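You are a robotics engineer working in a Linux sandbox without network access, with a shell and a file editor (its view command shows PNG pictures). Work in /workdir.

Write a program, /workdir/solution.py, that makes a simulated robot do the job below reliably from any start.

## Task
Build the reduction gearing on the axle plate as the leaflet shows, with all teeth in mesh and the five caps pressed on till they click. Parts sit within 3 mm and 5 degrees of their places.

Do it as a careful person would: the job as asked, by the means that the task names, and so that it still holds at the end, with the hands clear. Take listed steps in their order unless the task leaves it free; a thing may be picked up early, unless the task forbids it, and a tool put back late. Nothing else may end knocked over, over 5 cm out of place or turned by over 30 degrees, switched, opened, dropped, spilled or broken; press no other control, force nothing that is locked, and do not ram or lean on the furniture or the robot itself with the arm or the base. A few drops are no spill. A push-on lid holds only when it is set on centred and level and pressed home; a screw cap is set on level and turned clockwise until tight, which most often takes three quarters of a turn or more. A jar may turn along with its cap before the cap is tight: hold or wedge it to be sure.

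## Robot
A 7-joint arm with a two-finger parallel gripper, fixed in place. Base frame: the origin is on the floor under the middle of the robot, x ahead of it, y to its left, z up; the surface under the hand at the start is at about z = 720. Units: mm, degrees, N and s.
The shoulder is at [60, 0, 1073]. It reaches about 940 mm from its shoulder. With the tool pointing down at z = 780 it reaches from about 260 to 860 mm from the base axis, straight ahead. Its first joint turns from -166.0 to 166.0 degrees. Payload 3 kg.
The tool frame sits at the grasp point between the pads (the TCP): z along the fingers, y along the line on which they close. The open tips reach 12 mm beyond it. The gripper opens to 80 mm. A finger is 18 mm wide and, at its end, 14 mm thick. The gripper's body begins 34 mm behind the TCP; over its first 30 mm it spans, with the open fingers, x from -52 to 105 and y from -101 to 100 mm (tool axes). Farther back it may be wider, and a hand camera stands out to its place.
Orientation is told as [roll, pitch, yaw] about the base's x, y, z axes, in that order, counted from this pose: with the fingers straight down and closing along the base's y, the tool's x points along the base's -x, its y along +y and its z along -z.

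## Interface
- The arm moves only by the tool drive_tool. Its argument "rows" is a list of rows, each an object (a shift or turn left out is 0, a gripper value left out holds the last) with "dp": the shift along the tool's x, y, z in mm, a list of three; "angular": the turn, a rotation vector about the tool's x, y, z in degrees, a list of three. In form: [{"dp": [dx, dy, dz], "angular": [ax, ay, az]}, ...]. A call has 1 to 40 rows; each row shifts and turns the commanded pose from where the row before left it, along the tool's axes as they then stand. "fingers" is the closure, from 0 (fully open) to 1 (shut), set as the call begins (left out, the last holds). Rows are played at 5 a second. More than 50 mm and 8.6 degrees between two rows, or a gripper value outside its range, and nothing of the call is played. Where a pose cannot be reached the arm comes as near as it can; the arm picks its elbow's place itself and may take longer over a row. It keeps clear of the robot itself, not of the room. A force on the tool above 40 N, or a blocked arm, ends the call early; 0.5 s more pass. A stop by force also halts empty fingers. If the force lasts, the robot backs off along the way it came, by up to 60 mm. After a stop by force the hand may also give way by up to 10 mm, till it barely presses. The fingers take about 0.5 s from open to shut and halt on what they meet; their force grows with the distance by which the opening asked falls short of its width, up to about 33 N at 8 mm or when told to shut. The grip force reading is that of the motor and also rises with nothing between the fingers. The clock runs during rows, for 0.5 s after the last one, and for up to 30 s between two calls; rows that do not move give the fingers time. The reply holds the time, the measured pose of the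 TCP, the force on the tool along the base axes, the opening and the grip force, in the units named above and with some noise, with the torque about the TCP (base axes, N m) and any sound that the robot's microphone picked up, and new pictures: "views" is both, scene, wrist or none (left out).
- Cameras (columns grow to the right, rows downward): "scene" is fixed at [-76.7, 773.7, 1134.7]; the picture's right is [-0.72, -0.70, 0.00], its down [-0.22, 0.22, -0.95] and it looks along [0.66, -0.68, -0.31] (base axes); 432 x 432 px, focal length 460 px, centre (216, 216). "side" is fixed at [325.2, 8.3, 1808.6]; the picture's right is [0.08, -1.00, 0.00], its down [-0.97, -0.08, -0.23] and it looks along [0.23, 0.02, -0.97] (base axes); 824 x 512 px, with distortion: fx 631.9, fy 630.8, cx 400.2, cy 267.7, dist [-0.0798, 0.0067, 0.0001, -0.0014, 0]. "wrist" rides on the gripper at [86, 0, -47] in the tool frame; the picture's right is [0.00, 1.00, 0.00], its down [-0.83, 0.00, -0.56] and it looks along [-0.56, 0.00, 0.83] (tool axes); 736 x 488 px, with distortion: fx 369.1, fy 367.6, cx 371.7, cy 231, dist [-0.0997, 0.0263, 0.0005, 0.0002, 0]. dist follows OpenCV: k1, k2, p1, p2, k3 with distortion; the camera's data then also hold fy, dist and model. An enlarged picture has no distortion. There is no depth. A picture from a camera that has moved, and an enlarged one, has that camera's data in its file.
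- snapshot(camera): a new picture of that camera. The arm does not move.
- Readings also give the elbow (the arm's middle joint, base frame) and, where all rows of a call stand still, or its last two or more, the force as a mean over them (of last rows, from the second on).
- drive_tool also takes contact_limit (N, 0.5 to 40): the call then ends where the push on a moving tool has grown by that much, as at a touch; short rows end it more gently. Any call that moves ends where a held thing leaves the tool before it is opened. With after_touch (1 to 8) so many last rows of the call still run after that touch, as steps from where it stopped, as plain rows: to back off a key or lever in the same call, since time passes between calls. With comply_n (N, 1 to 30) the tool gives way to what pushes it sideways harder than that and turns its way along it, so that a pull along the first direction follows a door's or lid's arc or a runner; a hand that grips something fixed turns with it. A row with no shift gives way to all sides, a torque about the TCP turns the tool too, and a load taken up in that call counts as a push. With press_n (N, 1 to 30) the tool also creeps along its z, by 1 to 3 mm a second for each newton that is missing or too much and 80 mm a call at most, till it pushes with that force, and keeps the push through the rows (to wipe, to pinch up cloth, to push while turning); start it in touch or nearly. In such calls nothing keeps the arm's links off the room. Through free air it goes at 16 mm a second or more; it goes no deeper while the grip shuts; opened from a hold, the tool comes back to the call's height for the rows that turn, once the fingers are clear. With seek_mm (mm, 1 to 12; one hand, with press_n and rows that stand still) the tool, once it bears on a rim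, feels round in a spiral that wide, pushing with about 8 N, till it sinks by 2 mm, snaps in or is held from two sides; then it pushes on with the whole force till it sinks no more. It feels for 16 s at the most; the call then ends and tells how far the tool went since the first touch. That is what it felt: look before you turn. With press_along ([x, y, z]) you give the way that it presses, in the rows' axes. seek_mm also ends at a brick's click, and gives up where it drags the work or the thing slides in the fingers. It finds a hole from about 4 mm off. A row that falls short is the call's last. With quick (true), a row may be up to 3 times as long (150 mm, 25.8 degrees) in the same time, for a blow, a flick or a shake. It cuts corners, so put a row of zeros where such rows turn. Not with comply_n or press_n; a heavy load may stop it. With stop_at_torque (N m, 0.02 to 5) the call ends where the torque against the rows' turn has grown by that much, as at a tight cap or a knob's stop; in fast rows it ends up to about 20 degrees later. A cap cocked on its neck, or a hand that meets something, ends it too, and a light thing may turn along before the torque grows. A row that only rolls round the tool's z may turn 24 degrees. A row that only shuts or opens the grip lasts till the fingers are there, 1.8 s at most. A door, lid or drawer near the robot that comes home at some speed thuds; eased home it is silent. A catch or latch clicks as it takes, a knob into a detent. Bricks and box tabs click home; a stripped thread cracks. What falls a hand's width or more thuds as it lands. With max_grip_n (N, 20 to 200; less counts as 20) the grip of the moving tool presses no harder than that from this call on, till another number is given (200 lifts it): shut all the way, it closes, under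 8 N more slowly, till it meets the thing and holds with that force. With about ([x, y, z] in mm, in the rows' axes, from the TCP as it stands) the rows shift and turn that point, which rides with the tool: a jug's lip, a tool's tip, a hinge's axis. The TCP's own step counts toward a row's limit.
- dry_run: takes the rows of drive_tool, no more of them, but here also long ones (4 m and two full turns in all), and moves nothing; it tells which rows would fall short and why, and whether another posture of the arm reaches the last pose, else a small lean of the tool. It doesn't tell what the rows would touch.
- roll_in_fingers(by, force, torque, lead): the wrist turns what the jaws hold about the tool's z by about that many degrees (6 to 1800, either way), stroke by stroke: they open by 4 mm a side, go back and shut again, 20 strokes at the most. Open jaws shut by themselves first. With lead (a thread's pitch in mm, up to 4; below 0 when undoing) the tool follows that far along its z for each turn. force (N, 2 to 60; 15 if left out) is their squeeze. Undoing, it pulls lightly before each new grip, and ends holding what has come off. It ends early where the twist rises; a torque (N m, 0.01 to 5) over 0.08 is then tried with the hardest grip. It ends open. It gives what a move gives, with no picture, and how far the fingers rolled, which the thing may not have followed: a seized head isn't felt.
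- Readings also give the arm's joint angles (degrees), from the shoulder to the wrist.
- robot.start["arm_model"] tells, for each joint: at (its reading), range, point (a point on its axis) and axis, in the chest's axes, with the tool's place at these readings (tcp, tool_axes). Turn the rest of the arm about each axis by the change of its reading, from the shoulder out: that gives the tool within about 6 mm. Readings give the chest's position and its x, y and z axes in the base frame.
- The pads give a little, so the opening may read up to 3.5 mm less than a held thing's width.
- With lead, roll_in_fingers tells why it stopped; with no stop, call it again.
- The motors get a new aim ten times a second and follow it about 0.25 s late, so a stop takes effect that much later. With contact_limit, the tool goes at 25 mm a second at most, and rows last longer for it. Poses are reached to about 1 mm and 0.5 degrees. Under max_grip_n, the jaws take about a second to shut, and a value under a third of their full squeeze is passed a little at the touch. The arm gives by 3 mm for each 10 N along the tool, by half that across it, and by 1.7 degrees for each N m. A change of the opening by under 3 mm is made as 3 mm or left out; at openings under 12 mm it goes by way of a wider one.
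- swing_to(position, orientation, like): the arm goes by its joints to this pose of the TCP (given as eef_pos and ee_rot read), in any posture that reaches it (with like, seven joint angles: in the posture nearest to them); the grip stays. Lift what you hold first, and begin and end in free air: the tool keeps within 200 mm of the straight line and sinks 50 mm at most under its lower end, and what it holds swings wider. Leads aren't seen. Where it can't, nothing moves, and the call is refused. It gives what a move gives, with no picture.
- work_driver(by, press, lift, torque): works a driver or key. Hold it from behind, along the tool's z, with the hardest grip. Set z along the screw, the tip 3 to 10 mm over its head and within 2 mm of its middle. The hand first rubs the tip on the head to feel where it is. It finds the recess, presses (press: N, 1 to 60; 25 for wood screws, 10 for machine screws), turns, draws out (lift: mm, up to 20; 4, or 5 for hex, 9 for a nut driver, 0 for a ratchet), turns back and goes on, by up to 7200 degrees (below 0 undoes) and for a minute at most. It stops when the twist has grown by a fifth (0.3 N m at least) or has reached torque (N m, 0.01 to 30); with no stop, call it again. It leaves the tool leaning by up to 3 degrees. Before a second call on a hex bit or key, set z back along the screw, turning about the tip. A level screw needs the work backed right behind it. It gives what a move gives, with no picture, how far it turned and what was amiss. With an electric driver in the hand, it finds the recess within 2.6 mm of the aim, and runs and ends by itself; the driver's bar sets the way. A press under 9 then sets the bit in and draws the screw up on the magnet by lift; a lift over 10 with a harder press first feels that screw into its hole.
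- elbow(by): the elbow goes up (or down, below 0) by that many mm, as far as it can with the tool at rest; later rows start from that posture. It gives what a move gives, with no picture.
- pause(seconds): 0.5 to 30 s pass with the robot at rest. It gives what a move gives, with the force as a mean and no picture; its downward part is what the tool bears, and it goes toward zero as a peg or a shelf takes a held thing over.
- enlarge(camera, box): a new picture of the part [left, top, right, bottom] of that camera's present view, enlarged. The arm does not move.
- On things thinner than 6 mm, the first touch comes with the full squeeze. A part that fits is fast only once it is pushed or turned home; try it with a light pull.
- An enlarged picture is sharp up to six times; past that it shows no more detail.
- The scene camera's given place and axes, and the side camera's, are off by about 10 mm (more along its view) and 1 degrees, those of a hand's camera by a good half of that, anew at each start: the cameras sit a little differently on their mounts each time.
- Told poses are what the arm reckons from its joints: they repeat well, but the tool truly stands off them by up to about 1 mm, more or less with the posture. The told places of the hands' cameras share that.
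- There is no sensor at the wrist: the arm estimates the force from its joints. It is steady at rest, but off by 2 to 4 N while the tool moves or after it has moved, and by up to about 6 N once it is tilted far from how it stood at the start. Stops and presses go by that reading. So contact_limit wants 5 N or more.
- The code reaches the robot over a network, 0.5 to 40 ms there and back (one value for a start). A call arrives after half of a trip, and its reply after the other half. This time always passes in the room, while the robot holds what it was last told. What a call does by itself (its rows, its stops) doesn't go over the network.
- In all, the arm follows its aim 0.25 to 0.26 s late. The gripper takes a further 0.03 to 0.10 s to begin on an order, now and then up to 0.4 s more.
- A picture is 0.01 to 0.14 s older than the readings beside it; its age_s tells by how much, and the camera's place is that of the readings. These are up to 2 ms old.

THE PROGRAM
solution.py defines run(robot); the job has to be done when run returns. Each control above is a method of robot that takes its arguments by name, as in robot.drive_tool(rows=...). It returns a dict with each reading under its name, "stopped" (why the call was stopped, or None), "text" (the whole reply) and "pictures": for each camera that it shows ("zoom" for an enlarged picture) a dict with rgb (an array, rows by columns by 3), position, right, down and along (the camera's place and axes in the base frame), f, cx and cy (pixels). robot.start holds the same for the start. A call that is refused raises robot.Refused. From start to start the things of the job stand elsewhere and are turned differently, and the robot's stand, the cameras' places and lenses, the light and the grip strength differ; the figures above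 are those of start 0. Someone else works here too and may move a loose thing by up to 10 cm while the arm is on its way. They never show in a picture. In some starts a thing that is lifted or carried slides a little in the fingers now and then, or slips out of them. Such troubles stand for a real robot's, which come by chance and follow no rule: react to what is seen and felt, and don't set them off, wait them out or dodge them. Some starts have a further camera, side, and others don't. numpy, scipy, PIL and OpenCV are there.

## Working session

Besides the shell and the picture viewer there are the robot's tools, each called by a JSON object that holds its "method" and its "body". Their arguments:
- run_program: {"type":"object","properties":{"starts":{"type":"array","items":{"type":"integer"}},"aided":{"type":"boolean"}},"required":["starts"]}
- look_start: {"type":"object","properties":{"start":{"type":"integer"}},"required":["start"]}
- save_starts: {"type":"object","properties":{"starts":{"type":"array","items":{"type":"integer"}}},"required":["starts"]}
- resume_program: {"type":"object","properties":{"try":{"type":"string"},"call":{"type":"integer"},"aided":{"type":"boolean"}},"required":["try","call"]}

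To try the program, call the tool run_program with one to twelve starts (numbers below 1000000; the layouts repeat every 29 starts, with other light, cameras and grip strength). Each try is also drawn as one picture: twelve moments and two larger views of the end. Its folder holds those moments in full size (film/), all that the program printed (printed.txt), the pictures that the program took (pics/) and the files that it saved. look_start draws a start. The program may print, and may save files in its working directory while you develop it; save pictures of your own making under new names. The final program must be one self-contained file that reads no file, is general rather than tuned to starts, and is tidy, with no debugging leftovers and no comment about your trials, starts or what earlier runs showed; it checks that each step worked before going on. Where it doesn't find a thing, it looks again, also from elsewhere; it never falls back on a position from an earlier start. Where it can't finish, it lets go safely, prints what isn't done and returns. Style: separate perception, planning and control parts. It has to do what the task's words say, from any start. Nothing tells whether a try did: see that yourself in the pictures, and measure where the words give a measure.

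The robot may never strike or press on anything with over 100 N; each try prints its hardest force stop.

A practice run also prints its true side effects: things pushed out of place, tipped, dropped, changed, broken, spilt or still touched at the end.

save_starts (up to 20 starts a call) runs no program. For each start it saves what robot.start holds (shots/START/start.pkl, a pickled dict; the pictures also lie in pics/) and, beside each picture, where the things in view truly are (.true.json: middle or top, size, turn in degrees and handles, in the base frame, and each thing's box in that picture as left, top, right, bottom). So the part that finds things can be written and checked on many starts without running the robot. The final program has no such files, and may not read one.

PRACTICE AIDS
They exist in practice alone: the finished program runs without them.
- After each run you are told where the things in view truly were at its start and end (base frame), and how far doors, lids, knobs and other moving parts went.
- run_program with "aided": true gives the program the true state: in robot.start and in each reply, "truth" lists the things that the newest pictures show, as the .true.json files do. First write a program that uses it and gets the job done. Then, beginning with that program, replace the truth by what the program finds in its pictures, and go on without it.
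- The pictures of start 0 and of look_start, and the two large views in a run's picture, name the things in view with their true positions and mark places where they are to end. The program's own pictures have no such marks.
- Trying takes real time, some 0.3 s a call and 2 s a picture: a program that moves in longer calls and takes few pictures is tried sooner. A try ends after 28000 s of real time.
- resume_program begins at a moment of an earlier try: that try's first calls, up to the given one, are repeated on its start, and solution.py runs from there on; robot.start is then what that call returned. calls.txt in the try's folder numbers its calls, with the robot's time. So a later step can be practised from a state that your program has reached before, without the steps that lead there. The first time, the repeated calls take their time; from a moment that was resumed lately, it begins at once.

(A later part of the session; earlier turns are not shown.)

```bash
cd /workdir && cat src/a_geometry.py src/b_models.py
```

```text
"""Builds the reduction gearing on the axle plate with the hand camera alone.

Parts of this file: geometry and models, perception, planning, control, and the job itself.
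Units are mm, degrees and N. A pose is a 4 x 4 matrix; a part's own frame has its origin on
the bore's axis at the part's underside, with z up the bore.
"""
from copy import copy
from dataclasses import dataclass, field, replace
from functools import cached_property
from itertools import combinations, product

import cv2
import numpy as np
from scipy import ndimage
from scipy.optimize import least_squares
from scipy.spatial import ConvexHull, KDTree
from scipy.spatial.transform import Rotation

# ======================================================================================
# Geometry and models
# ======================================================================================

TABLE_Z = 720.0
UP = np.array([0.0, 0.0, 1.0])
TOOL_DOWN = np.diag([-1.0, 1.0, -1.0, 1.0])


def shift(x=0.0, y=0.0, z=0.0):
    pose = np.eye(4)
    pose[:3, 3] = x, y, z
    return pose


def turn(x=0.0, y=0.0, z=0.0):
    """The rotation by a rotation vector in degrees."""
    pose = np.eye(4)
    pose[:3, :3] = cv2.Rodrigues(np.radians([x, y, z]))[0]
    return pose


def nudge(six):
    return shift(*six[:3]) @ turn(*six[3:6])


def inverse(pose):
    back = np.eye(4)
    back[:3, :3] = pose[:3, :3].T
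    back[:3, 3] = -pose[:3, :3].T @ pose[:3, 3]
    return back


def apply(pose, points):
    return np.asarray(points, float) @ pose[:3, :3].T + pose[:3, 3]


def place_of(pose):
    return pose[:3, 3].copy()


def mean_pose(poses):
    mean = np.mean(poses, axis=0)
    left, _, right = np.linalg.svd(mean[:3, :3])
    mean[:3, :3] = left @ right
    return mean


def bearing(vector):
    return float(np.degrees(np.arctan2(vector[1], vector[0])))


def yaw_of(pose):
    return bearing(pose[:3, 1]) - 90.0


def tilt_of(pose):
    return float(np.degrees(np.arccos(np.clip(pose[2, 2], -1, 1))))


def wrap(angle, period=360.0):
    return (angle + period / 2) % period - period / 2


def flat_distance(a, b):
    return float(np.hypot(a[0] - b[0], a[1] - b[1]))


def thinned(points, step):
    return points[np.unique(np.rint(points / step), axis=0, return_index=True)[1]]


def circle(radius, count=48):
    angles = np.arange(count) * 2 * np.pi / count
    return radius * np.c_[np.cos(angles), np.sin(angles)]


def subdivide(corners, step):
    """The closed polygon with further corners set in, at most a step apart."""
    corners = np.asarray(corners, float)
    return np.vstack([np.linspace(a, b, int(np.ceil(np.linalg.norm(b - a) / step)), endpoint=False)
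                      for a, b in zip(corners, np.roll(corners, -1, axis=0))])


def rectangle(length, width, step):
    return subdivide(np.array([(1, 1), (-1, 1), (-1, -1), (1, -1)]) * (length / 2, width / 2), step)


def toothed(teeth):
    """The outline of a module 2 gear that has a tooth on its x axis."""
    flank = [(teeth - 2.62, 1.62), (teeth - 0.7, 1.56), (teeth + 0.6, 1.24), (teeth + 1.93, 0.53)]
    tooth = [(r, -half / r) for r, half in flank] + [(r, half / r) for r, half in flank[::-1]]
    polar = np.array([(r, a + 2 * np.pi * k / teeth) for k in range(teeth) for r, a in tooth])
    return polar[:, :1] * np.c_[np.cos(polar[:, 1]), np.sin(polar[:, 1])]


def convex_pieces(outline):
    """Corner numbers of the convex pieces of an outline: itself, or a gear's core and teeth."""
    numbers = np.arange(len(outline))
    outline = outline.astype(np.float32)
    if cv2.contourArea(outline) > 0.98 * cv2.contourArea(cv2.convexHull(outline)):
        return [numbers]
    teeth = numbers.reshape(-1, 8)
    return list(teeth) + [teeth[:, [0, -1]].ravel()]


def rim(outline, z, centre=(0.0, 0.0)):
    """Edge samples (point and direction, six numbers a row) along a level outline."""
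    along = np.roll(outline, -1, axis=0) - outline
    level = np.zeros((len(outline), 1))
    return np.hstack([outline + along / 2 + centre, level + z,
                      along / np.linalg.norm(along, axis=1, keepdims=True), level])


class Prism:
    """An upright solid whose outline is star-shaped about its centre.

    A tinted one has its part's colour; one that isn't sharp stands for a rounding and shows only in silhouette.
    """

    def __init__(self, outline, low, high, centre=(0.0, 0.0), tinted=True, sharp=True):
        self.outline, self.low, self.high, self.centre = outline, low, high, np.array(centre, float)
        self.tinted, self.sharp = tinted, sharp
        fine = subdivide(outline, 0.4)
        self.radii = np.interp(np.linspace(-np.pi, np.pi, 1441), np.arctan2(fine[:, 1], fine[:, 0]),
                               np.hypot(*fine.T), period=2 * np.pi)
        self.radius = float(self.radii.max())
        self.round = self.radii.min() > 0.95 * self.radius
        self.rims = np.vstack([rim(outline, z, centre) for z in (low, high)])
        self.corners = np.vstack([np.c_[outline + centre, np.full(len(outline), z)] for z in (low, high)])
        self.pieces = [np.r_[piece, piece + len(outline)] for piece in convex_pieces(outline)]

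    def contains(self, points, skin=0.08):
        x, y, z = points[..., 0] - self.centre[0], points[..., 1] - self.centre[1], points[..., 2]
        inside = (z > self.low + skin) & (z < self.high - skin) & (x * x + y * y < self.radius ** 2)
        x, y = x[inside], y[inside]
        index = np.rint((np.arctan2(y, x) + np.pi) * 720 / np.pi).astype(int)
        inside[inside] = np.hypot(x, y) < self.radii[index] - skin
        return inside

    def flanks(self, eye):
        """Edge samples on the two lines along which a round prism turns away from the eye."""
        towards = eye[:2] - self.centre
        distance = np.linalg.norm(towards)
        if not (self.round and self.sharp) or distance <= self.radius:
            return np.zeros((0, 6))
        angles = np.arctan2(towards[1], towards[0]) + np.arccos(self.radius / distance) * np.array([-1, 1])
        feet = self.centre + self.radius * np.c_[np.cos(angles), np.sin(angles)]
        heights = np.arange(self.low + 1.0, self.high - 0.5, 1.5)
        return np.array([(*foot, z, 0, 0, 1) for foot in feet for z in heights]).reshape(-1, 6)

    def surface(self):
        """Points on its wall and, unless it is wide enough to count as a floor, on its faces."""
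        wall = subdivide(self.outline, 2.0)
        rings = [(1.0, z) for z in np.linspace(self.high, self.low, int((self.high - self.low) / 2.5) + 2)]
        if self.radius < 50:
            rings += product(np.arange(0, 1, 2.5 / self.radius), (self.high, self.low))
        return np.vstack([np.c_[wall * size + self.centre, np.full(len(wall), z)] for size, z in rings])


class Shape:
    """A rigid thing made of prisms, with further edges (marks) such as the mouth of a bore."""

    SIGHT_STEPS = np.r_[np.arange(0.3, 12, 0.5), np.arange(12, 90, 2.0)]

    def __init__(self, prisms, marks=()):
        self.prisms = prisms
        self.fixed_edges = np.vstack([prism.rims for prism in prisms if prism.sharp] + list(marks))
        self.soft_edges = np.vstack([np.zeros((0, 6))] + [prism.rims for prism in prisms if not prism.sharp])
        corners = self.fixed_edges[:, :3]
        self.middle = (corners.min(axis=0) + corners.max(axis=0)) / 2
        self.radius = float(np.linalg.norm(corners - self.middle, axis=1).max())

    @cached_property
    def surface(self):
        return thinned(np.vstack([prism.surface() for prism in self.prisms]), 2.0)

    @cached_property
    def centre_of_mass(self):
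        volumes = [cv2.contourArea(prism.outline.astype(np.float32)) * (prism.high - prism.low) for prism in self.prisms]
        return np.average([prism.corners.mean(axis=0) for prism in self.prisms], axis=0, weights=volumes)

    @cached_property
    def rests(self):
        """The directions that can point down while it rests on a level floor."""
        faces = ConvexHull(np.vstack([prism.corners for prism in self.prisms]) - self.centre_of_mass).equations
        feet = -faces[:, :3] * faces[:, 3:]
        return thinned(faces[(feet @ faces[:, :3].T + faces[:, 3]).max(axis=1) < 1e-3, :3], 0.05)

    def hides(self, points, eye):
        """Which of the points this shape hides from the eye."""
        sight = eye - points
        sight /= np.linalg.norm(sight, axis=1, keepdims=True)
        near = np.linalg.norm(np.cross(self.middle - points, sight), axis=1) < self.radius + 3
        trail = points[near, None] + sight[near, None] * self.SIGHT_STEPS[:, None]
        hidden = np.zeros(len(points), bool)
        for prism in self.prisms:
            hidden[near] |= prism.contains(trail).any(axis=1)
        return hidden

    def edges_seen_from(self, eye):
        soft = self.soft_edges[:, :3]
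        silhouette = self.soft_edges[~self.hides(soft, 2 * soft - eye)]
        edges = np.vstack([self.fixed_edges, silhouette] + [prism.flanks(eye) for prism in self.prisms])
        return edges[~self.hides(edges[:, :3], eye)]


class Group:
    """Shapes, each with its pose, that are fitted as one. Screens only hide them."""

    def __init__(self, members, screens=(), middle=None):
        self.members, self.screens = list(members), list(screens)
        self.middle = apply(members[0][1], members[0][0].middle) if middle is None else middle

    def edges_seen_from(self, eye):
        edges = []
        for shape, pose in self.members:
            own = shape.edges_seen_from(apply(inverse(pose), eye))
            edges.append(np.hstack([apply(pose, own[:, :3]), own[:, 3:] @ pose[:3, :3].T]))
        edges = np.vstack(edges)
        for shape, pose in self.members + self.screens:
            edges = edges[~shape.hides(apply(inverse(pose), edges[:, :3]), apply(inverse(pose), eye))]
        return edges
from a_geometry import *  # BUILD


@dataclass(frozen=True, eq=False)
class Waist:
    """A stretch along the z axis of a frame in a part, on which the pads can close along the listed directions."""
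    low: float
    high: float
    width: float
    directions: range = range(0, 360, 10)
    frame: np.ndarray = field(default_factory=shift)


def faces(radius, length):
    """The waist that a cylinder offers between its two ends."""
    return Waist(2 - radius, radius - 2, length, range(90, 360, 180), shift(z=length / 2) @ turn(x=90))


@dataclass(frozen=True, eq=False)
class Kind:
    """A sort of part. It is mounted by its first waist; period is the turn after which it looks the same."""
    name: str
    tint: str
    shape: Shape
    height: float
    waists: tuple
    teeth: int = 0
    period: float = 0.0
    reversible: bool = False

    @property
    def lump(self):
        """About how many cells the lump has as which it shows from afar."""
        return 0.15 * len(self.shape.surface) ** 1.25


PINION_TEETH = 12


def spacer_kind(name, length):
    shape = Shape([Prism(circle(8), 0.6, length - 0.6), Prism(circle(7.4), 0, length)],
                  [rim(circle(4.2, 24), z) for z in (0, length)])
    return Kind(f"{name} spacer", "yellow", shape, length, (Waist(0, length, 16), faces(8, length)), reversible=True)


def gear_kind(tint, teeth):
    shape = Shape([Prism(toothed(teeth), 0, 6), Prism(toothed(PINION_TEETH), 6, 15)],
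                  [rim(circle(3.2, 24), z) for z in (0, 15)])
    waists = (Waist(6, 15, 27.3, range(15, 360, 30)), Waist(0, 6, 2 * teeth + 3.8))
    return Kind(f"{tint} gear", tint, shape, 15, waists, teeth, 360 / np.gcd(teeth, PINION_TEETH))


def crank_kind():
    ends = np.vstack([circle(9, 28) + (16, 0), circle(7, 24) - (16, 0)]).astype(np.float32)
    lever = subdivide(cv2.convexHull(ends)[:, 0], 2.2)
    shape = Shape([Prism(toothed(PINION_TEETH), 0, 9), Prism(circle(8), 9, 33), Prism(lever, 33, 39, (-16, 0)),
                   Prism(circle(6, 24), 42, 56, (-32, 0), tinted=False),
                   Prism(circle(4, 12), 39, 58, (-32, 0), tinted=False, sharp=False)],
                  [rim(circle(3.2, 24), z) for z in (0, 39)])
    waists = (Waist(22, 39, 18, range(90, 360, 180)), Waist(42, 56, 12, frame=shift(-32)), Waist(9, 33, 16))
    return Kind("hand crank", "black", shape, 39, waists, PINION_TEETH, 360)


def cap_kind():
    shape = Shape([Prism(circle(7.5), 0, 11.6), Prism(circle(6.2), 11.6, 12.7, sharp=False),
                   Prism(circle(4, 24), 12.7, 13.6, sharp=False)], [rim(circle(3.2, 24), 0), rim(circle(7.5), 8.3)])
    return Kind("axle cap", "black", shape, 14, (Waist(0, 12, 15), faces(7.5, 14)))


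SHORT, MEDIUM, LONG, EXTRA_LONG = (spacer_kind(*entry) for entry in
                                   (("short", 10), ("medium", 18), ("long", 26), ("extra long", 34)))
GEARS = [gear_kind(*entry) for entry in (("red", 20), ("yellow", 22), ("green", 24), ("blue", 26))]
CRANK, CAP = crank_kind(), cap_kind()
KINDS = [SHORT, MEDIUM, LONG, EXTRA_LONG, *GEARS, CRANK, CAP]

# The leaflet's steps: which part goes on which axle.
STEPS = ([(kind, axle) for axle, kind in enumerate((SHORT, SHORT, MEDIUM, LONG, EXTRA_LONG))]
         + [(kind, axle) for axle, kind in enumerate(GEARS, start=1)] + [(CRANK, 0)]
         + [(CAP, axle) for axle in range(5)])

# Plate, board and leaflet have their origins on the table: under the middle, or at the middle of the foot.
PLATE_SIZE, BOARD_SIZE = (220, 110, 12), (208, 108, 6)
AXLE_TIPS = np.array([(-52, -7, 72), (-22.55, 6.74, 48), (8.72, -7.85, 56), (41.8, 7.58, 64), (76.7, -8.69, 72)])
FIRST_SEAT, CAP_DEPTH = 13.0, 9.0
PEGS = list(product((-75, -5, 65), (-30, 26)))
LEAFLET_SIZE, LEAFLET_SLOPE = (323, 420), 55.0

SLAB = Shape([Prism(rectangle(*PLATE_SIZE[:2], 4), 0, PLATE_SIZE[2])])
AXLES = Shape([Prism(circle(3, 16), PLATE_SIZE[2], z - 1.5, (x, y)) for x, y, z in AXLE_TIPS]
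              + [Prism(circle(1.8, 16), z - 1.5, z, (x, y), sharp=False) for x, y, z in AXLE_TIPS],
              [rim(circle(1.8, 12), z, (x, y)) for x, y, z in AXLE_TIPS])
BOARD = Shape([Prism(rectangle(*BOARD_SIZE[:2], 4), 0, BOARD_SIZE[2])])
BOARD_PEGS = Shape([Prism(circle(2.7, 12), 6, 30 if peg == PEGS[-1] else 16, peg) for peg in PEGS])
SHEET = Shape([Prism(rectangle(*LEAFLET_SIZE, 8), -0.3, 0, (LEAFLET_SIZE[0] / 2, 0))])

# The hand behind the fingers, as boxes (lowest and highest corner) in the tool's frame.
HAND_BOXES = np.array([[(-22, -101, -100), (22, 101, -34)], [(-52, -45, -100), (0, 45, -44)],
                       [(0, -25, -100), (98, 25, -51)], [(0, -25, -105), (111, 25, -68)],
                       [(-52, -52, -270), (52, 52, -100)]], float)
PAD_HALF_WIDTH, PAD_BACK, PAD_TIP, FULL_OPENING = 9.0, -6.5, 12.0, 80.0


def finger_boxes(opening):
    """The two fingers as boxes in the tool's frame."""
    finger = np.array([[(-9, 0, PAD_BACK), (9, 14, PAD_TIP)], [(-10, 4, -14), (10, 20, PAD_BACK)],
                       [(-11, 8, -35), (11, 27, -14)]]) + (0, opening / 2, 0)
    return np.vstack([finger, np.sort(finger * (1, -1, 1), axis=1)])


def grown(boxes, margin):
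    return boxes + np.multiply([[-1], [1]], margin)


def box_corners(boxes):
    return boxes[:, list(product((0, 1), repeat=3)), (0, 1, 2)]


def leaving_distance(boxes, points, directions):
    """How far each point has to go along its direction to have all boxes behind it."""
    steps = 1 / (np.atleast_2d(directions).T + 1e-9)
    starts, farthest = np.ascontiguousarray(points.T) * steps, np.full(len(points), -np.inf)
    for low, high in boxes[..., None] * steps:
        enter, leave = (np.minimum(low, high) - starts).max(axis=0), (np.maximum(low, high) - starts).min(axis=0)
        np.maximum(farthest, leave, out=farthest, where=enter < leave)
    return farthest


@dataclass(eq=False)
class Part:
    kind: Kind
    pose: np.ndarray

    @property
    def middle(self):
        return apply(self.pose, self.kind.shape.middle)

    @property
    def points(self):
        return apply(self.pose, self.kind.shape.surface)


@dataclass(eq=False)
class Blob:
    """A lump of one colour that is not yet known as a part."""
    tint: str
    points: np.ndarray

    @property
    def middle(self):
        return self.points.mean(axis=0)


@dataclass
class World:
    """Where things are. The poses of mounted parts, listed for each axle, are in the plate's frame."""
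    plate: np.ndarray = None
    board: np.ndarray = None
    leaflet: np.ndarray = None
    loose: list = field(default_factory=list)
    blobs: list = field(default_factory=list)
    stacks: list = field(default_factory=lambda: [[] for _ in AXLE_TIPS])

    def assembly(self):
        """The shapes on the plate, with their poses in its frame."""
        return [(SLAB, np.eye(4)), (AXLES, np.eye(4))] + [(part.kind.shape, part.pose)
                                                           for stack in self.stacks for part in stack]

    def mounted(self):
        return [Part(part.kind, self.plate @ part.pose) for stack in self.stacks for part in stack]

    def furniture(self):
        """The shapes that aren't parts, with their poses."""
        things = [(SLAB, self.plate), (AXLES, self.plate), (BOARD, self.board), (BOARD_PEGS, self.board)]
        if self.leaflet is not None:
            things.append((SHEET, self.leaflet @ turn(y=-LEAFLET_SLOPE)))
        return [(shape, pose) for shape, pose in things if pose is not None]

    def obstacles(self, without=None):
        """Points on all that stands up from the floors, and along the floors' edges."""
        return np.vstack([np.zeros((0, 3))] + [apply(pose, shape.surface) for shape, pose in self.furniture()]
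                         + [thing.points for thing in self.loose + self.blobs + self.mounted() if thing is not without])

    def floor(self, points, margin=0.0):
        """The height of the table, the board, the plate or the leaflet under each point."""
        height = np.zeros(np.shape(points)[:-1])
        for pose, size in ((self.board, BOARD_SIZE), (self.plate, PLATE_SIZE)):
            if pose is not None:
                local = np.abs(apply(inverse(pose), points))
                over = (local[..., 0] < size[0] / 2 + margin) & (local[..., 1] < size[1] / 2 + margin)
                height = np.maximum(height, over * size[2])
        if self.leaflet is not None:
            local = apply(inverse(self.leaflet), points)
            over = np.abs(local[..., 1]) < LEAFLET_SIZE[1] / 2 + margin
            height = np.maximum(height, over * (local[..., 0] + margin) * np.tan(np.radians(LEAFLET_SLOPE)))
        return TABLE_Z + height

    def seat(self, kind, axle):
        """The pose in the plate's frame at which the next part on this axle is home."""
        x, y, tip = AXLE_TIPS[axle]
        stacked = FIRST_SEAT + sum(part.kind.height for part in self.stacks[axle])
        return shift(x, y, tip - CAP_DEPTH if kind is CAP else stacked)
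```

```bash
cd /workdir && cat src/c_vision.py
```

```text
from b_models import *  # BUILD
# ======================================================================================
# Perception: pictures, and fitting models to them
# ======================================================================================


class Lens:
    """What is learnt about the hand camera: its place on the tool and its colour cast."""

    def __init__(self, picture, tool):
        self.told_mounts = []
        self.white = np.ones(3)
        self.mount = inverse(tool) @ self.told_pose(picture)
        self.doubt, self.calibrated = 12.0, False

    @staticmethod
    def told_pose(picture):
        pose = shift(*picture["position"])
        axes = np.array([picture["right"], picture["down"], picture["along"]]).T
        pose[:3, :3] = Rotation.from_matrix(axes).as_matrix()
        return pose

    def tool_pose(self, picture, reading):
        """The tool's pose as the mean of its reading and of what the camera's told place implies."""
        told = self.told_pose(picture)
        self.told_mounts.append(inverse(reading) @ told)
        return mean_pose([reading, told @ inverse(mean_pose(self.told_mounts))])

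    def learn_white(self, views):
        """Takes the bare table, which fills most of the upper half of these views, as grey."""
        pixels = np.vstack([view.smooth[:len(view.smooth) // 2:4, ::4].reshape(-1, 3) for view in views])
        self.white = np.median(pixels / (pixels.mean(axis=1, keepdims=True) + 1e-3), axis=0)


class View:
    """A picture of the hand camera, whole or enlarged, with all that relates it to the room."""

    def __init__(self, picture, tool, opening, lens, enlarged=False):
        self.rgb = np.ascontiguousarray(picture["rgb"], np.uint8)
        self.smooth = cv2.GaussianBlur(self.rgb.astype(np.float32), (0, 0), 0.8)
        self.size = np.array(self.rgb.shape[1::-1])
        self.focal = np.array([picture["f"], picture.get("fy", picture["f"])], float)
        self.centre = np.array([picture["cx"], picture["cy"]]) - 0.5
        self.distortion = np.array(picture.get("dist", np.zeros(5)), float)
        self.tool, self.hand, self.lens, self.enlarged = tool, finger_boxes(opening), lens, enlarged

    @property
    def camera(self):
        return self.tool @ self.lens.mount

    def pixels(self, points):
        """Where points that are given in the camera's frame lie in the picture."""
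        depth = np.maximum(points[..., 2], 1.0)
        x, y = points[..., 0] / depth, points[..., 1] / depth
        if self.distortion.any():
            k1, k2, p1, p2, k3 = self.distortion
            r2 = np.minimum(x * x + y * y, 3.0)
            gain = 1 + r2 * (k1 + r2 * (k2 + r2 * k3))
            x, y = (x * gain + 2 * p1 * x * y + p2 * (r2 + 2 * x * x),
                    y * gain + 2 * p2 * x * y + p1 * (r2 + 2 * y * y))
        return np.stack([x, y], axis=-1) * self.focal + self.centre

    def project(self, points):
        return self.pixels(apply(inverse(self.camera), points))

    def rays(self, pixels):
        matrix = np.array([[self.focal[0], 0, self.centre[0]], [0, self.focal[1], self.centre[1]], [0, 0, 1]])
        flat = cv2.undistortPointsIter(np.array(pixels, float).reshape(-1, 1, 2), matrix, self.distortion,
                                       None, None, (3, 30, 1e-6)).reshape(-1, 2)
        return np.c_[flat, np.ones(len(flat))] @ self.camera[:3, :3].T

    def on_level(self, pixels, z):
        """The points at height z that these pixels show."""
        eye, rays = place_of(self.camera), self.rays(pixels)
        return eye + rays * ((z - eye[2]) / np.minimum(rays[:, 2:], -0.02))

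    def scale_at(self, point):
        """Pixels for each mm at this point."""
        return self.focal[0] / max(apply(inverse(self.camera), point)[2], 20.0)

    def frames(self, pixels, border=4):
        return ((pixels > border) & (pixels < self.size - 1 - border)).all(axis=-1)

    def fingers_hide(self, points, margin):
        """Which of the points, given in the camera's frame, lie behind a finger."""
        points = apply(self.lens.mount, points)
        return leaving_distance(grown(self.hand, margin), points, place_of(self.lens.mount) - points) > 0

    def hand_mask(self):
        mask = np.zeros(self.rgb.shape[:2], np.uint8)
        for corners in box_corners(grown(self.hand, self.lens.doubt)):
            pixels = self.pixels(apply(inverse(self.lens.mount), corners)).clip(-2e4, 2e4)
            cv2.fillConvexPoly(mask, cv2.convexHull(pixels.astype(np.int32)), 1)
        return mask > 0

    def covered_by(self, points, margin):
        """Where the picture shows a thing with these points on it, or its surroundings up to margin mm."""
        empty = np.ones(self.rgb.shape[:2], np.uint8)
        pixels = self.project(points)
        framed = self.frames(pixels, 0)
        if not framed.any():
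            return empty == 0
        columns, rows = np.rint(pixels[framed]).astype(int).T
        empty[rows, columns] = 0
        return cv2.distanceTransform(empty, cv2.DIST_L2, 3) < margin * self.scale_at(points[framed].mean(axis=0))

    @cached_property
    def features(self):
        grey = cv2.cvtColor(self.rgb, cv2.COLOR_RGB2GRAY)
        return cv2.SIFT_create(1500).detectAndCompute(grey, (~self.hand_mask()).astype(np.uint8))

    @cached_property
    def relief(self):
        """The picture with its dark shades spread, so that edges show in them as well."""
        return 20 * np.sqrt(self.smooth + 4)

    @cached_property
    def balanced(self):
        """The picture with the table's colour and brightness brought to one."""
        colours = cv2.GaussianBlur(self.smooth, (0, 0), 0.6) / self.lens.white.astype(np.float32)
        return colours / np.float32(np.percentile(colours[::4, ::4, 1], 70) + 1e-3)

    @cached_property
    def tints(self):
        """For each colour that the things have, where the picture shows it."""
        hue, saturation, value = cv2.split(cv2.cvtColor(self.balanced, cv2.COLOR_RGB2HSV))
        chroma = saturation * value
        vivid = (saturation > 0.3) & (chroma > 0.09)
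        warm = (hue > 18) & (hue < 68)
        return {
            "red": vivid & ((hue < 16) | (hue > 335)),
            "yellow": warm & (chroma > 0.1) & (saturation > 0.6),
            "green": vivid & (hue > 100) & (hue < 175),
            "blue": vivid & (saturation > 0.4) & (hue > 205) & (hue < 255),
            "wood": warm & (saturation > 0.17) & (saturation <= 0.6) & (value > 0.4),
            "black": (value < 0.38) & (chroma < 0.1),
            "dusky": (value < 0.58) & (chroma < 0.12),
        }

    def mask(self, tint, world):
        """Where a part's colour shows. Its paler shades count only beside the slab that has them too."""
        mask = self.tints[tint]
        if tint == "yellow":
            return mask | (self.tints["wood"] & ~self.slab_mask(BOARD, world.board))
        if tint == "black":
            return self.without_shadows(mask | (self.tints["dusky"] & ~self.slab_mask(SLAB, world.plate)))
        return mask

    def slab_mask(self, slab, pose):
        mask = np.zeros(self.rgb.shape[:2], np.uint8)
        if pose is not None:
            hull = cv2.convexHull(self.project(apply(pose, slab.surface)).clip(-2e4, 2e4).astype(np.int32))
            cv2.polylines(cv2.fillConvexPoly(mask, hull, 1), [hull], True, 1, 12 if self.enlarged else 6)
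        return mask > 0

    def without_shadows(self, dark):
        """In an enlarged picture, what is black is darker, bluer or more sharply bordered than its shadow."""
        if not self.enlarged:
            return dark
        red, green, blue = cv2.split(cv2.GaussianBlur(self.balanced, (0, 0), 1.5))
        core = ndimage.binary_erosion((green < 0.16) | (dark & (blue + 0.02 > 1.07 * (red + 0.02))), iterations=2)
        core |= ndimage.binary_erosion(dark) & (cv2.dilate(blue, np.ones((7, 7))) > np.maximum(1.4 * blue, 0.6))
        return cv2.watershed((0.75 * self.relief).astype(np.uint8), np.where(dark, 2 * core, 1).astype(np.int32)) == 2


def sample(image, pixels):
    pixels = pixels.astype(np.float32)
    return cv2.remap(image, pixels[..., 0], pixels[..., 1], cv2.INTER_LINEAR, borderMode=cv2.BORDER_REPLICATE)


def edge_pixels(view, edges, poses):
    """Where edge samples lie in the picture and how they run, at one or many poses in the camera's frame."""
    turns, places = np.swapaxes(poses[..., :3, :3], -1, -2), poses[..., None, :3, 3]
    pixels = view.pixels(edges[:, :3] @ turns + places)
    along = view.pixels((edges[:, :3] + 0.1 * edges[:, 3:]) @ turns + places) - pixels
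    return pixels, along / (np.linalg.norm(along, axis=-1, keepdims=True) + 1e-12)


def visible_edges(view, shape, pose):
    """The edge samples of a shape, at this pose in the camera's frame, that the view can show."""
    edges = shape.edges_seen_from(place_of(inverse(pose)))
    seen = apply(pose, edges[:, :3])
    return edges[(seen[:, 2] > 20) & view.frames(view.pixels(seen)) & ~view.fingers_hide(seen, 0.5)]


def best_by_edges(views, shape, poses, tolerance):
    """Of many similar poses, the one at which the shape's edges meet the most contrast."""
    poses = np.array(poses)
    evidence = np.zeros(len(poses))
    for view in views:
        seen = inverse(view.camera) @ poses
        edges = visible_edges(view, shape, seen[len(seen) // 2])
        if len(edges):
            stride = len(edges) // 400 + 1
            pixels, along = edge_pixels(view, edges[::stride], seen)
            across = along[..., ::-1] * (1, -1) * max(1.0, tolerance * view.scale_at(place_of(poses[0])))
            contrast = np.linalg.norm(sample(view.relief, pixels + across) - sample(view.relief, pixels - across), axis=2)
            evidence += stride * (contrast / (contrast + 25)).sum(axis=1)
    return poses[np.argmax(evidence)]


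class EdgeMatch:
    """For each visible edge sample of a shape, the picture's edge that lies across from it."""

    def __init__(self, view, shape, pose, reach):
        """pose is the shape's in the camera's frame; edges are sought up to reach mm away."""
        edges = visible_edges(view, shape, pose)
        self.view, self.points = view, edges[:, :3]
        self.scale = view.focal[0] / apply(pose, self.points)[:, 2]
        pixels, along = edge_pixels(view, edges, pose)
        self.normals = along[:, ::-1] * (1, -1)
        self.found, self.weights = pixels, np.zeros(0)
        if len(edges):
            offsets, self.weights = self.seek(pixels, along, int(max(3, reach * np.median(self.scale))))
            self.found = pixels + self.normals * offsets[:, None]

    def seek(self, pixels, along, span):
        steps = np.arange(-span - 2, span + 3)
        line = pixels[:, None] + self.normals[:, None] * steps[:, None]
        profile = sum(sample(self.view.relief, line + k * along[:, None]) for k in (-1.5, 0, 1.5)) / 3
        slope = np.linalg.norm(profile[:, 2:] - profile[:, :-2], axis=2) / 2
        inner = slope[:, 1:-1]
        peaks = (inner >= slope[:, 2:]) & (inner > slope[:, :-2])
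        best = np.argmax(np.sqrt(inner) * peaks * np.exp(-0.7 * (steps[2:-2] / span) ** 2), axis=1)
        rows = np.arange(len(best))
        before, top, after = (slope[rows, best + k] for k in range(3))
        fine = (0.5 * (before - after) / np.minimum(before - 2 * top + after, -1e-6)).clip(-0.5, 0.5)
        return steps[2:-2][best] + fine, ((top - 1.5) / 5).clip(0, 1) * peaks[rows, best]

    def misses(self, pose):
        """By how many pixels the shape's edges miss those of the picture at this pose."""
        return ((self.view.pixels(apply(pose, self.points)) - self.found) * self.normals).sum(axis=1)


def moved(pose, six, pivot=(0.0, 0.0, 0.0)):
    """The pose shifted and turned in the axes in which it is given, about a point of its own."""
    centre = apply(pose, pivot)
    return shift(*centre) @ nudge(six) @ shift(*-centre) @ pose


def refine_pose(views, shape, pose, reaches, spread):
    """Fits a shape's pose so that its edges fall on those of the pictures.

    spread tells how far it may be off in each of its three shifts and three turns. Gives the pose
    and its support: the share of the visible edges that the pictures bear out.
    """
    six, stiffness = np.zeros(6), 1 / np.square(np.maximum(spread, 1e-3))
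    backs = [inverse(view.camera) for view in views]
    for reach in reaches:
        matches = [EdgeMatch(view, shape, back @ moved(pose, six, shape.middle), reach) for view, back in zip(views, backs)]
        strength = np.concatenate([match.weights for match in matches])
        scale = np.concatenate([match.scale for match in matches])
        if len(strength) < 8:
            return pose, 0.0

        def misses(trial):
            posed = moved(pose, trial, shape.middle)
            return np.concatenate([match.misses(back @ posed) for match, back in zip(matches, backs)])

        tolerance = np.maximum(0.5, reach * scale / 4)
        miss = misses(six)
        slopes = np.array([(misses(six + step) - miss) * 1e3 for step in np.eye(6) * 1e-3]).T
        for leniency in (3, 2, 1, 1, 1):
            weights = strength / (1 + (miss / (tolerance * leniency)) ** 2) ** 2 / (3 * tolerance) ** 2
            step = -np.linalg.solve(slopes.T @ (slopes * weights[:, None]) + np.diag(stiffness),
                                    slopes.T @ (weights * miss) + stiffness * six)
            six, miss = six + step, miss + slopes @ step
    return moved(pose, six, shape.middle), float(np.mean(strength * (np.abs(miss) < np.maximum(0.8, 0.3 * scale))))


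class Outline:
    """The patch of one colour around a point of a view, with which silhouettes are compared."""

    SCALE = 3.0

    def __init__(self, view, mask, unknown, point, radius):
        self.view, self.back = view, inverse(view.camera)
        self.factor = self.SCALE / view.scale_at(point)
        side = int(2 * radius * self.SCALE)
        self.origin = view.project(point) * self.factor - side / 2
        warp = np.c_[np.eye(2) * self.factor, -self.origin]
        self.known = cv2.warpAffine((~(unknown | view.hand_mask())).astype(np.float32), warp, (side, side))
        self.mask = cv2.warpAffine(mask.astype(np.float32), warp, (side, side)) * self.known

    def draw(self, shape, pose):
        """The silhouette of the shape's coloured prisms, and where it can be compared with the patch."""
        coloured, other = np.zeros((2, *self.mask.shape), np.uint8)
        for prism in shape.prisms:
            pixels = self.view.pixels(apply(self.back @ pose, prism.corners)) * self.factor - self.origin
            pixels = np.rint(pixels.clip(-2e3, 2e3) * 16).astype(np.int32)
            for piece in prism.pieces:
                cv2.fillConvexPoly(coloured if prism.tinted else other, cv2.convexHull(pixels[piece]), 1, cv2.LINE_8, 4)
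        return coloured, self.known * (1 - other * coloured)

    def shrunk(self, image, pixel):
        side = max(8, int(len(image) / (pixel * self.SCALE)))
        return cv2.resize(image.astype(np.float32), (side, side), interpolation=cv2.INTER_AREA)

    def difference(self, shape, pose, blur):
        drawn, known = self.draw(shape, pose)
        return cv2.GaussianBlur(self.shrunk((drawn - self.mask) * known, blur), (0, 0), 1.0).ravel() * blur

    def overlap(self, shape, pose):
        """The most that the silhouette, shifted a little, covers of the patch, less what it covers beside it."""
        drawn = self.shrunk(self.draw(shape, pose)[0], 1.0)[8:-8, 8:-8]
        return float(cv2.matchTemplate(self.shrunk(2 * self.mask - self.known, 1.0), drawn, cv2.TM_CCORR).max())

    def agreement(self, shape, pose):
        """Near 1 where the colour fills the silhouette and ends at its border."""
        drawn, known = self.draw(shape, pose)
        around = cv2.dilate(drawn, cv2.getStructuringElement(cv2.MORPH_ELLIPSE, (9, 9))) - drawn
        border = cv2.erode(drawn, np.ones((3, 3))) - cv2.erode(drawn, np.ones((7, 7)))

        def filled(region):
            return float((self.mask * known * region).sum() / ((known * region).sum() + 10))

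        return min(filled(border), filled(drawn) + 0.08) - filled(around)


def fit_outline(outlines, shape, pose, spread, blurs):
    """The pose near this one whose silhouettes cover the patches best; what has no spread stays."""
    spread = np.array(spread, float)
    free = np.flatnonzero(spread)
    steps = np.diag([0.7, 0.7, 0.7, 3.0, 3.0, 3.0])[free]
    six, stiffness = np.zeros(6), 1 / spread[free] ** 2
    for blur in blurs:
        def gap(trial):
            posed = moved(pose, trial, shape.middle)
            return np.concatenate([outline.difference(shape, posed, blur) for outline in outlines])

        slopes = np.array([(gap(six + step) - gap(six - step)) / (2 * step.sum()) for step in steps]).T
        step = np.linalg.solve(slopes.T @ slopes + np.diag(stiffness + 1e-3), slopes.T @ gap(six) + stiffness * six[free])
        six[free] -= step / max(1.0, np.abs(step / steps.sum(axis=1)).max() / 8)
    return moved(pose, six, shape.middle)
```

```bash
cd /workdir && cat src/d_finding.py
```

```text
from c_vision import *  # BUILD


# ======================================================================================
# Perception: finding the things
# ======================================================================================

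GRID_STEP = 3.0
GRID = np.stack(np.meshgrid(np.arange(190, 980, GRID_STEP), np.arange(-620, 780, GRID_STEP), [0.0], indexing="ij"),
                axis=-1)[:, :, 0].astype(np.float32)


def span(limit, step):
    return np.arange(-limit, limit + step / 2, step)


def nearby(pose, pivot=(0, 0, 0), x=(0,), y=(0,), z=(0,), yaw=(0,)):
    return [moved(pose, (*numbers[:3], 0, 0, numbers[3]), pivot) for numbers in product(x, y, z, yaw)]


def triangulate(first, second):
    """The points of the room whose patterns both views show."""
    (keys_a, marks_a), (keys_b, marks_b) = first.features, second.features
    if min(len(keys_a), len(keys_b)) < 2:
        return np.zeros((0, 3))
    pairs = [best for best, other in cv2.BFMatcher().knnMatch(marks_a, marks_b, k=2) if best.distance < 0.8 * other.distance]
    if not pairs:
        return np.zeros((0, 3))
    rays_a = first.rays([keys_a[pair.queryIdx].pt for pair in pairs])
    rays_b = second.rays([keys_b[pair.trainIdx].pt for pair in pairs])
    base, normals = place_of(second.camera) - place_of(first.camera), np.cross(rays_a, rays_b)
    sizes = np.linalg.norm(normals, axis=1) + 1e-9
    depths = (np.cross(base, rays_b) * normals).sum(axis=1) / sizes ** 2
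    meet = (np.abs(normals @ base) / sizes < 4) & (sizes > 0.2) & (depths > 100)
    return (place_of(first.camera) + rays_a * depths[:, None])[meet]


def find_leaflet(views):
    """The pose of the leaflet, as the sloping sheet on which most patterns lie, or None."""
    points = np.vstack([triangulate(*pair) for pair in combinations(views, 2)])
    heights = points[:, 2] - TABLE_Z
    points = points[(heights > 12) & (heights < 260) & (points[:, 0] < 1200)]
    most, leaflet = 25, None
    for yaw in np.arange(-30, 30, 0.5):
        local = apply(turn(z=-yaw), points)
        feet = local[:, 0] - (local[:, 2] - TABLE_Z) / np.tan(np.radians(LEAFLET_SLOPE))
        near = np.abs(feet - np.arange(600, 1100)[:, None]) < 3
        on_sheet = near[np.argmax(near.sum(axis=1))]
        if on_sheet.sum() > most:
            most, middle = on_sheet.sum(), np.percentile(local[on_sheet, 1], (1, 99)).mean()
            leaflet = turn(z=yaw) @ shift(feet[on_sheet].mean(), middle, TABLE_Z)
    if leaflet is None:
        return None
    slope = turn(y=-LEAFLET_SLOPE)
    trials = [leaflet @ shift(x, y) @ slope for x in (-3, 0, 3) for y in range(-45, 46, 2)]
    return best_by_edges(views, SHEET, trials, 2.0) @ inverse(slope)


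def mean_over_views(views, images, z):
    """For each cell of the table's grid at height z, the mean of what the views show, and how many do."""
    total = 0.0
    for view, image in zip(views, images):
        pixels = view.project(GRID + (0, 0, z)).astype(np.float32)
        total = total + cv2.remap(image, pixels, None, cv2.INTER_LINEAR)
    return total[..., :-1] / np.maximum(total[..., -1:], 1), total[..., -1]


def beside_hand(view, layers):
    """The layers as one image that is blank on the fingers, with a last layer that tells where it isn't."""
    seen = ~view.hand_mask()
    return np.dstack([layer * seen for layer in layers] + [seen]).astype(np.float32)


def find_slab(views, likeness, size, slab, pins):
    """The pose of a flat slab with pins, which stands out from the table by likeness(view), or None."""
    level = mean_over_views(views, [beside_hand(view, [likeness(view)]) for view in views], TABLE_Z + size[2])[0][..., 0]
    cells = np.mgrid[-48:49, -48:49, :1].transpose(1, 2, 3, 0)[:, :, 0] * GRID_STEP
    most, pose = 0.25, None
    for yaw in range(0, 180, 3):
        outside = (np.abs(apply(turn(z=-yaw), cells))[..., :2] - np.divide(size[:2], 2)).max(axis=2)
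        inner, ring = outside < 0, (outside >= 0) & (outside < 14)
        score = cv2.filter2D(level, -1, inner / inner.sum() - ring / ring.sum())
        if score.max() > most:
            most, pose = score.max(), shift(*GRID.reshape(-1, 3)[np.argmax(score), :2], TABLE_Z) @ turn(z=yaw)
    if pose is None:
        return None
    pose = refine_pose(views, slab, pose, (8, 6, 4, 3), (9, 9, 0, 0, 0, 4))[0]
    return best_by_edges(views, pins, [pose, pose @ turn(z=180)], 2.0)


def blueness(view):
    red, green, blue = cv2.split(cv2.GaussianBlur(view.balanced, (0, 0), 1.5))
    return ((2 * blue - red - green) / (red + green + blue + 0.1) / 0.05).clip(-0.2, 1)


def find_plate(views):
    return find_slab(views, blueness, PLATE_SIZE, SLAB, AXLES)


def find_board(views):
    return find_slab(views, lambda view: view.tints["wood"], BOARD_SIZE, BOARD, BOARD_PEGS)


def plainness(view):
    light = view.balanced[..., 1]
    return cv2.blur(np.abs(light - cv2.blur(light, (13, 13))), (7, 7)) < 0.022


def find_table(views):
    """The cells of the grid that lie on the table: those within the largest plain area."""
    plain = mean_over_views(views, [beside_hand(view, [plainness(view)]) for view in views], TABLE_Z)[0][..., 0] > 0.6
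    labels = ndimage.label(ndimage.binary_opening(plain, iterations=3))[0]
    if not labels.any():
        return np.ones(labels.shape, bool)
    largest = labels == np.argmax(np.bincount(labels[labels > 0]))
    widened = ndimage.binary_fill_holes(ndimage.distance_transform_edt(~largest) < 25)
    return ndimage.distance_transform_edt(widened) > 22 if not widened.all() else widened


def find_blobs(views, world, known=()):
    """The lumps of space on the table that nearly all views show in a part's colour, known and mounted parts aside."""
    tints = sorted({kind.tint for kind in KINDS})
    known = np.vstack([np.zeros((0, 3))] + [part.points for part in (*known, *world.mounted())])
    images = [beside_hand(view, [ndimage.binary_closing(view.mask(tint, world), iterations=2) for tint in tints])
              * ~view.covered_by(known, 3.0)[..., None] for view in views]
    heights = np.arange(TABLE_Z + 2, TABLE_Z + 90, GRID_STEP)
    in_reach = (GRID[..., 0] > 240) & (np.linalg.norm(GRID, axis=2) < 980)
    floor, filled = np.where(find_table(views) & in_reach, world.floor(GRID, margin=5), np.inf), []
    for z in heights:
        share, count = mean_over_views(views, images, z)
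        filled.append((share > 0.7) & ((count > 1.9) & (z > floor + 1))[..., None])
    filled = np.array(filled)
    fixed = KDTree(replace(world, loose=[], blobs=[]).obstacles())
    blobs = []
    for number, tint in enumerate(tints):
        cells = np.argwhere(filled[..., number])
        points = GRID[cells[:, 1], cells[:, 2]] + np.outer(heights[cells[:, 0]], UP)
        filled[(*cells[fixed.query(points)[0] < 3.0].T, number)] = False
        labels = ndimage.label(filled[..., number])[0][tuple(cells.T)]
        sizes = np.bincount(labels)
        blobs += [Blob(tint, points[labels == label]) for label in np.flatnonzero((sizes >= 12) & (sizes < 6000)) if label]
    return [blob for blob in blobs if blob.points[:, 2].min() < TABLE_Z + 20
            or world.floor(blob.middle, margin=20) == TABLE_Z + PLATE_SIZE[2]]


def borne_out(part, blobs):
    """Whether there are lumps of the part's colour where it is thought to be."""
    cells = np.vstack([np.zeros((0, 3))] + [blob.points for blob in blobs if blob.tint == part.kind.tint])
    return np.mean(KDTree(cells).query(part.points)[0] < 4) > 0.6


def unexplained(blobs, parts):
    """The lumps that none of the parts accounts for."""
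    surfaces = [(KDTree(part.points), 8 if part.kind.teeth else 4) for part in parts]
    return [blob for blob in blobs if all(np.median(tree.query(blob.points)[0]) > reach for tree, reach in surfaces)]


UPRIGHT_SPREAD, FREE_SPREAD = (30, 30, 30, 0, 0, 30), (30,) * 6
FAIR_FIT, SURE_FIT = 1.0, 1.6


def outlines_of(views, thing, tint, radius, world):
    """The patches of a colour around a thing; where other things show, they tell nothing."""
    others = world.obstacles(without=thing)
    others = others[np.linalg.norm(others - thing.middle, axis=1) < 110]
    return [Outline(view, view.mask(tint, world), view.covered_by(others, 1.8), thing.middle, radius) for view in views]


def attitudes(kind):
    """The ways in which a part may be turned, coarsely, each with its spread."""
    spins = range(0, 360, 30) if kind is CRANK else [0]
    for tilt in range(0, 91 if kind.reversible else 181, 30):
        count = max(1, round((12 if kind.teeth else 24) * np.sin(np.radians(tilt))))
        for heading, spin in product(np.arange(count) * 360 / count, spins):
            if not (kind.reversible and tilt == 90 and heading >= 180):
                yield turn(z=heading) @ turn(y=tilt) @ turn(z=spin)


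def match_teeth(views, outlines, kind, pose, spread):
    """A gear's pose, spun till the teeth of first its wheel and then its pinion are those of the pictures."""
    def mismatch(trial):
        return sum(np.square(outline.difference(kind.shape, trial, 0.7)).sum() for outline in outlines)

    pitch = 360 / kind.teeth
    pose = min((pose @ turn(z=spin) for spin in np.arange(6) * pitch / 6), key=mismatch)
    pose = fit_outline(outlines, kind.shape, pose, spread, (1, 0.7, 0.7))
    pose = refine_pose(views, Shape(kind.shape.prisms[:1]), pose, (1.0, 0.6), np.divide(spread, 6))[0]
    spun = (pose @ turn(z=spin) for spin in np.arange(0, kind.period - 1, pitch))
    return max(spun, key=lambda trial: refine_pose(views, kind.shape, trial, (0.6,), np.divide(spread, 60))[1])


def settle(views, outlines, kind, pose, reaches, spread):
    """The part as its edges place it, and how well edges and colour bear it out in two views (2 at best)."""
    pose = refine_pose(views, kind.shape, pose, reaches, spread)[0]
    scores = []
    for view, outline in zip(views, outlines):
        seen, support = refine_pose([view], kind.shape, pose, (0.9, 0.5), (0.5, 0.5, 0.5, 0, 0, 0))
        scores.append(support + outline.agreement(kind.shape, seen))
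    return Part(kind, pose), min(sorted(scores)[-2:])


def fit_part(views, outlines, kind, pose, spread):
    """The part and its score, from a rough pose."""
    pose = fit_outline(outlines, kind.shape, pose, spread, (4, 3, 2, 2, 1.5))
    if kind in GEARS:
        pose = match_teeth(views, outlines, kind, pose, spread)
    else:
        pose = fit_outline(outlines, kind.shape, pose, spread, (1, 1, 0.7))
    return settle(views, outlines, kind, pose, (1.5, 1.0, 0.7, 0.5), np.divide(spread, 6))


def laid(kind, pose, world):
    """The pose in which a part that is turned about like this comes to rest on the floor."""
    downs = kind.shape.rests @ pose[:3, :3].T
    tipping = Rotation.align_vectors([-UP], [downs[np.argmin(downs[:, 2])]])[0]
    pose = moved(pose, (0, 0, 0, *tipping.as_rotvec(degrees=True)), kind.shape.centre_of_mass)
    points = apply(pose, kind.shape.surface)
    return shift(z=world.floor(points.mean(axis=0)) - points[:, 2].min()) @ pose


def candidates(views, thing, kinds, world):
    """Parts that may be where the thing is, with their scores: the likeliest and cheapest to find first."""
    outlines = outlines_of(views, thing, kinds[0].tint, max(kind.shape.radius for kind in kinds) + 16, world)
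    guesses = [Part(kind, shift(*thing.middle) @ attitude @ shift(*-kind.shape.centre_of_mass))
               for kind in kinds for attitude in attitudes(kind)]
    found = []

    def entered(part, score):
        found.append((part, score - 0.08 * (tilt_of(part.pose) > 4)))
        return found[-1]

    def by_edges(kind, pose, reaches):
        return entered(*settle(views, outlines, kind, pose, (*reaches, 1.5, 1.0, 0.7, 0.5), (5, 5, 5, 20, 20, 20)))

    def leaders(count):
        return [part for part, _ in sorted(found, key=lambda entry: -entry[1])[:count]]

    for upright, count in ((True, 2), (False, 6)):
        ranked = sorted((guess for guess in guesses if (tilt_of(guess.pose) < 1) == upright),
                        key=lambda guess: -sum(outline.overlap(guess.kind.shape, guess.pose) for outline in outlines))
        for guess in ranked[:count]:
            yield entered(*fit_part(views, outlines, guess.kind, guess.pose, UPRIGHT_SPREAD if upright else FREE_SPREAD))
    for jolts in np.random.default_rng(0).normal(size=(2, 6, 6)) * (1.5, 1.5, 1.5, 7, 7, 7):
        for part in leaders(3):
            shape = part.kind.shape
            trials = nearby(laid(part.kind, part.pose, world), shape.middle, x=span(18, 2), y=span(18, 2), yaw=span(25, 5))
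            yield by_edges(part.kind, best_by_edges(views, shape, trials, 1.2), (2,))
        part, = leaders(1)
        for spin in range(30, 360, 30) if part.kind is CRANK else ():
            yield by_edges(CRANK, part.pose @ turn(z=spin), ())
        for jolt in jolts:
            part, = leaders(1)
            yield by_edges(part.kind, moved(part.pose, jolt, part.kind.shape.middle), (3, 2.5, 2))


def identify(views, thing, kinds, world):
    """Which of these kinds of one colour lies where the thing is, and how: the part and its score."""
    best, most = None, -np.inf
    for part, score in candidates(views, thing, kinds, world):
        if score > most:
            best, most = part, score
        if most > SURE_FIT:
            break
    return best, most


def resting(part, world):
    """The part's pose, set quite upright and onto its floor if it nearly is so."""
    pose = part.pose
    if part.kind.reversible and tilt_of(pose) > 90:
        pose = pose @ shift(z=part.kind.height) @ turn(x=180)
    if tilt_of(pose) > 4:
        return pose
    upright = turn(z=yaw_of(pose))
    x, y, z = part.middle - apply(upright, part.kind.shape.middle)
    floor = world.floor(apply(pose, part.kind.shape.prisms[0].corners)).max()
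    return shift(x, y, floor if abs(z - floor) < 2.5 else z) @ upright


def calibrate(views, blob, world):
    """Finds the camera's true place on the tool from views of one upright gear; tells whether that worked."""
    kind = next(gear for gear in GEARS if gear.tint == blob.tint)
    sightings = []
    for view in views:
        outlines = [Outline(view, view.mask(kind.tint, world), False, blob.middle, 60)]
        pose = fit_outline(outlines, kind.shape, shift(*blob.middle[:2], TABLE_Z), (99, 99, 0, 0, 0, 0), (8,) * 7)
        part, score = fit_part([view], outlines, kind, pose, UPRIGHT_SPREAD)
        if score > 1.3:
            sightings.append((view, part.pose))
    if len(sightings) < 5:
        return False
    lens, gear, points = views[0].lens, sightings[0][1], kind.shape.fixed_edges[::20, :3]
    found = []
    for view, pose in sightings:
        offset = yaw_of(gear) - yaw_of(pose)
        found.append(view.project(apply(pose @ turn(z=offset - wrap(offset, 360 / kind.teeth)), points)))

    def misses(numbers):
        mount, posed = lens.mount @ nudge(numbers[:6]), moved(gear, numbers[6:])
        return np.concatenate([(view.pixels(apply(inverse(view.tool @ mount) @ posed, points)) - pixels).ravel()
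                               / view.scale_at(blob.middle) for (view, _), pixels in zip(sightings, found)])

    def strains(numbers):
        sunk = moved(gear, numbers[6:])[2, 3] - world.floor(place_of(gear))
        return np.r_[misses(numbers), 1.5 * numbers[3:6], 10 * sunk]

    result = least_squares(strains, np.zeros(12))
    print("calibration", len(sightings), result.x.round(2), np.abs(result.fun).mean(), moved(gear, result.x[6:])[:3, 3])  # DEBUG
    if np.abs(result.fun).mean() > 0.3:
        return False
    lens.mount, lens.doubt, lens.calibrated = lens.mount @ nudge(result.x[:6]), 2.0, True
    return True


def track_plate(views, world, axle, doubt, screens=()):
    """The plate's pose, sought up to doubt mm from where it was and truest at this axle, and its support."""
    screens = [(shape, inverse(world.plate) @ pose) for shape, pose in screens]
    slab, *raised = world.assembly()
    pivot, pose = AXLE_TIPS[axle], world.plate
    whole = Group([slab, *raised], screens, pivot)
    while doubt > 1:
        step = doubt / 4
        trials = nearby(pose, pivot, x=span(doubt, step), y=span(doubt, step), yaw=span(doubt / 2, step / 1.5))
        pose, doubt = best_by_edges(views, whole, trials, step * 0.7), step * 1.2
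    pose = refine_pose(views, whole, pose, (1.2, 0.8), (2, 2, 0.4, 0, 0, 1))[0]
    pose = refine_pose(views, Group(raised, screens, pivot), pose, (0.7, 0.5), (0.6, 0.6, 0.2, 0, 0, 0.3))[0]
    return pose, refine_pose(views, whole, pose, (0.8,), (0.1, 0.1, 0.1, 0, 0, 0.1))[1]


def track_loose(view, part, world):
    """A loose part as this view shows it near its known pose, and its score."""
    outlines = outlines_of([view], part, part.kind.tint, part.kind.shape.radius + 12, world)
    trials = nearby(part.pose, x=span(3, 0.5), y=span(3, 0.5))
    pose = best_by_edges([view], part.kind.shape, trials, 0.4)
    return settle([view], outlines, part.kind, pose, (0.9, 0.6, 0.5), (2, 2, 0, 0, 0, 3 if part.kind.teeth else 0))


def screened(kind, pose, world):
    """A part at this pose, as far as the plate's things leave it to be seen."""
    screens = [(shape, inverse(pose) @ world.plate @ placed) for shape, placed in world.assembly()]
    return Group([(kind.shape, np.eye(4))], screens)


def track_held(view, kind, grip, world):
    """How a part sits in the fingers, in which it may have slid and tipped, and the support."""
    group = screened(kind, view.tool @ grip, world)
    view = copy(view)
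    view.tool = np.eye(4)
    pose = best_by_edges([view], group, nearby(grip, y=span(1.2, 0.6), z=span(9, 0.5)), 0.3)
    slid = refine_pose([view], group, pose, (1.0, 0.7, 0.5, 0.4), (0.5, 0.5, 2, 0.7, 0.7, 2 * bool(kind.teeth)))
    if slid[1] > (0.62 if kind.tint == "black" else 0.8):
        return slid

    def best_fits(turned, **shifts):
        poses = (shift(z=PAD_TIP) @ turn(*angles) @ shift(z=-PAD_TIP) @ start for start, angles in turned)
        fits = [refine_pose([view], group, best_by_edges([view], group, nearby(start, **shifts), 0.6),
                            (2.0, 1.5, 1.0, 0.7, 0.5, 0.4), (2, 0.5, 2, 3, 5, 3)) for start in poses]
        return sorted(fits, key=lambda fit: -fit[1])[:5]

    tipped = best_fits(product([grip], product([0], span(80, 4), [0])), x=span(10, 1), z=span(14, 1) + 5)
    for turns in (product(span(3, 3), [0], span(6, 6)), product([0], span(6, 3), [0])):
        tipped = best_fits(product([fit[0] for fit in tipped], turns), x=span(6, 1), z=span(5, 1))
    return tipped[0] if tipped[0][1] > slid[1] + 0.1 else slid


def track_seated(view, kind, pose, world):
    """A part on its axle, sought up and down from this pose in the plate's frame, and its support."""
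    pose = world.plate @ pose
    group = screened(kind, pose, world)
    trials = nearby(pose, z=span(8, 0.5) + 4, yaw=span(6, 1.5) if kind.teeth else (0,))
    pose = best_by_edges([view], group, trials, 0.35)
    pose, support = refine_pose([view], group, pose, (0.8, 0.5), (0.2, 0.2, 1, 0, 0, 2 if kind.teeth else 0))
    return inverse(world.plate) @ pose, support
```

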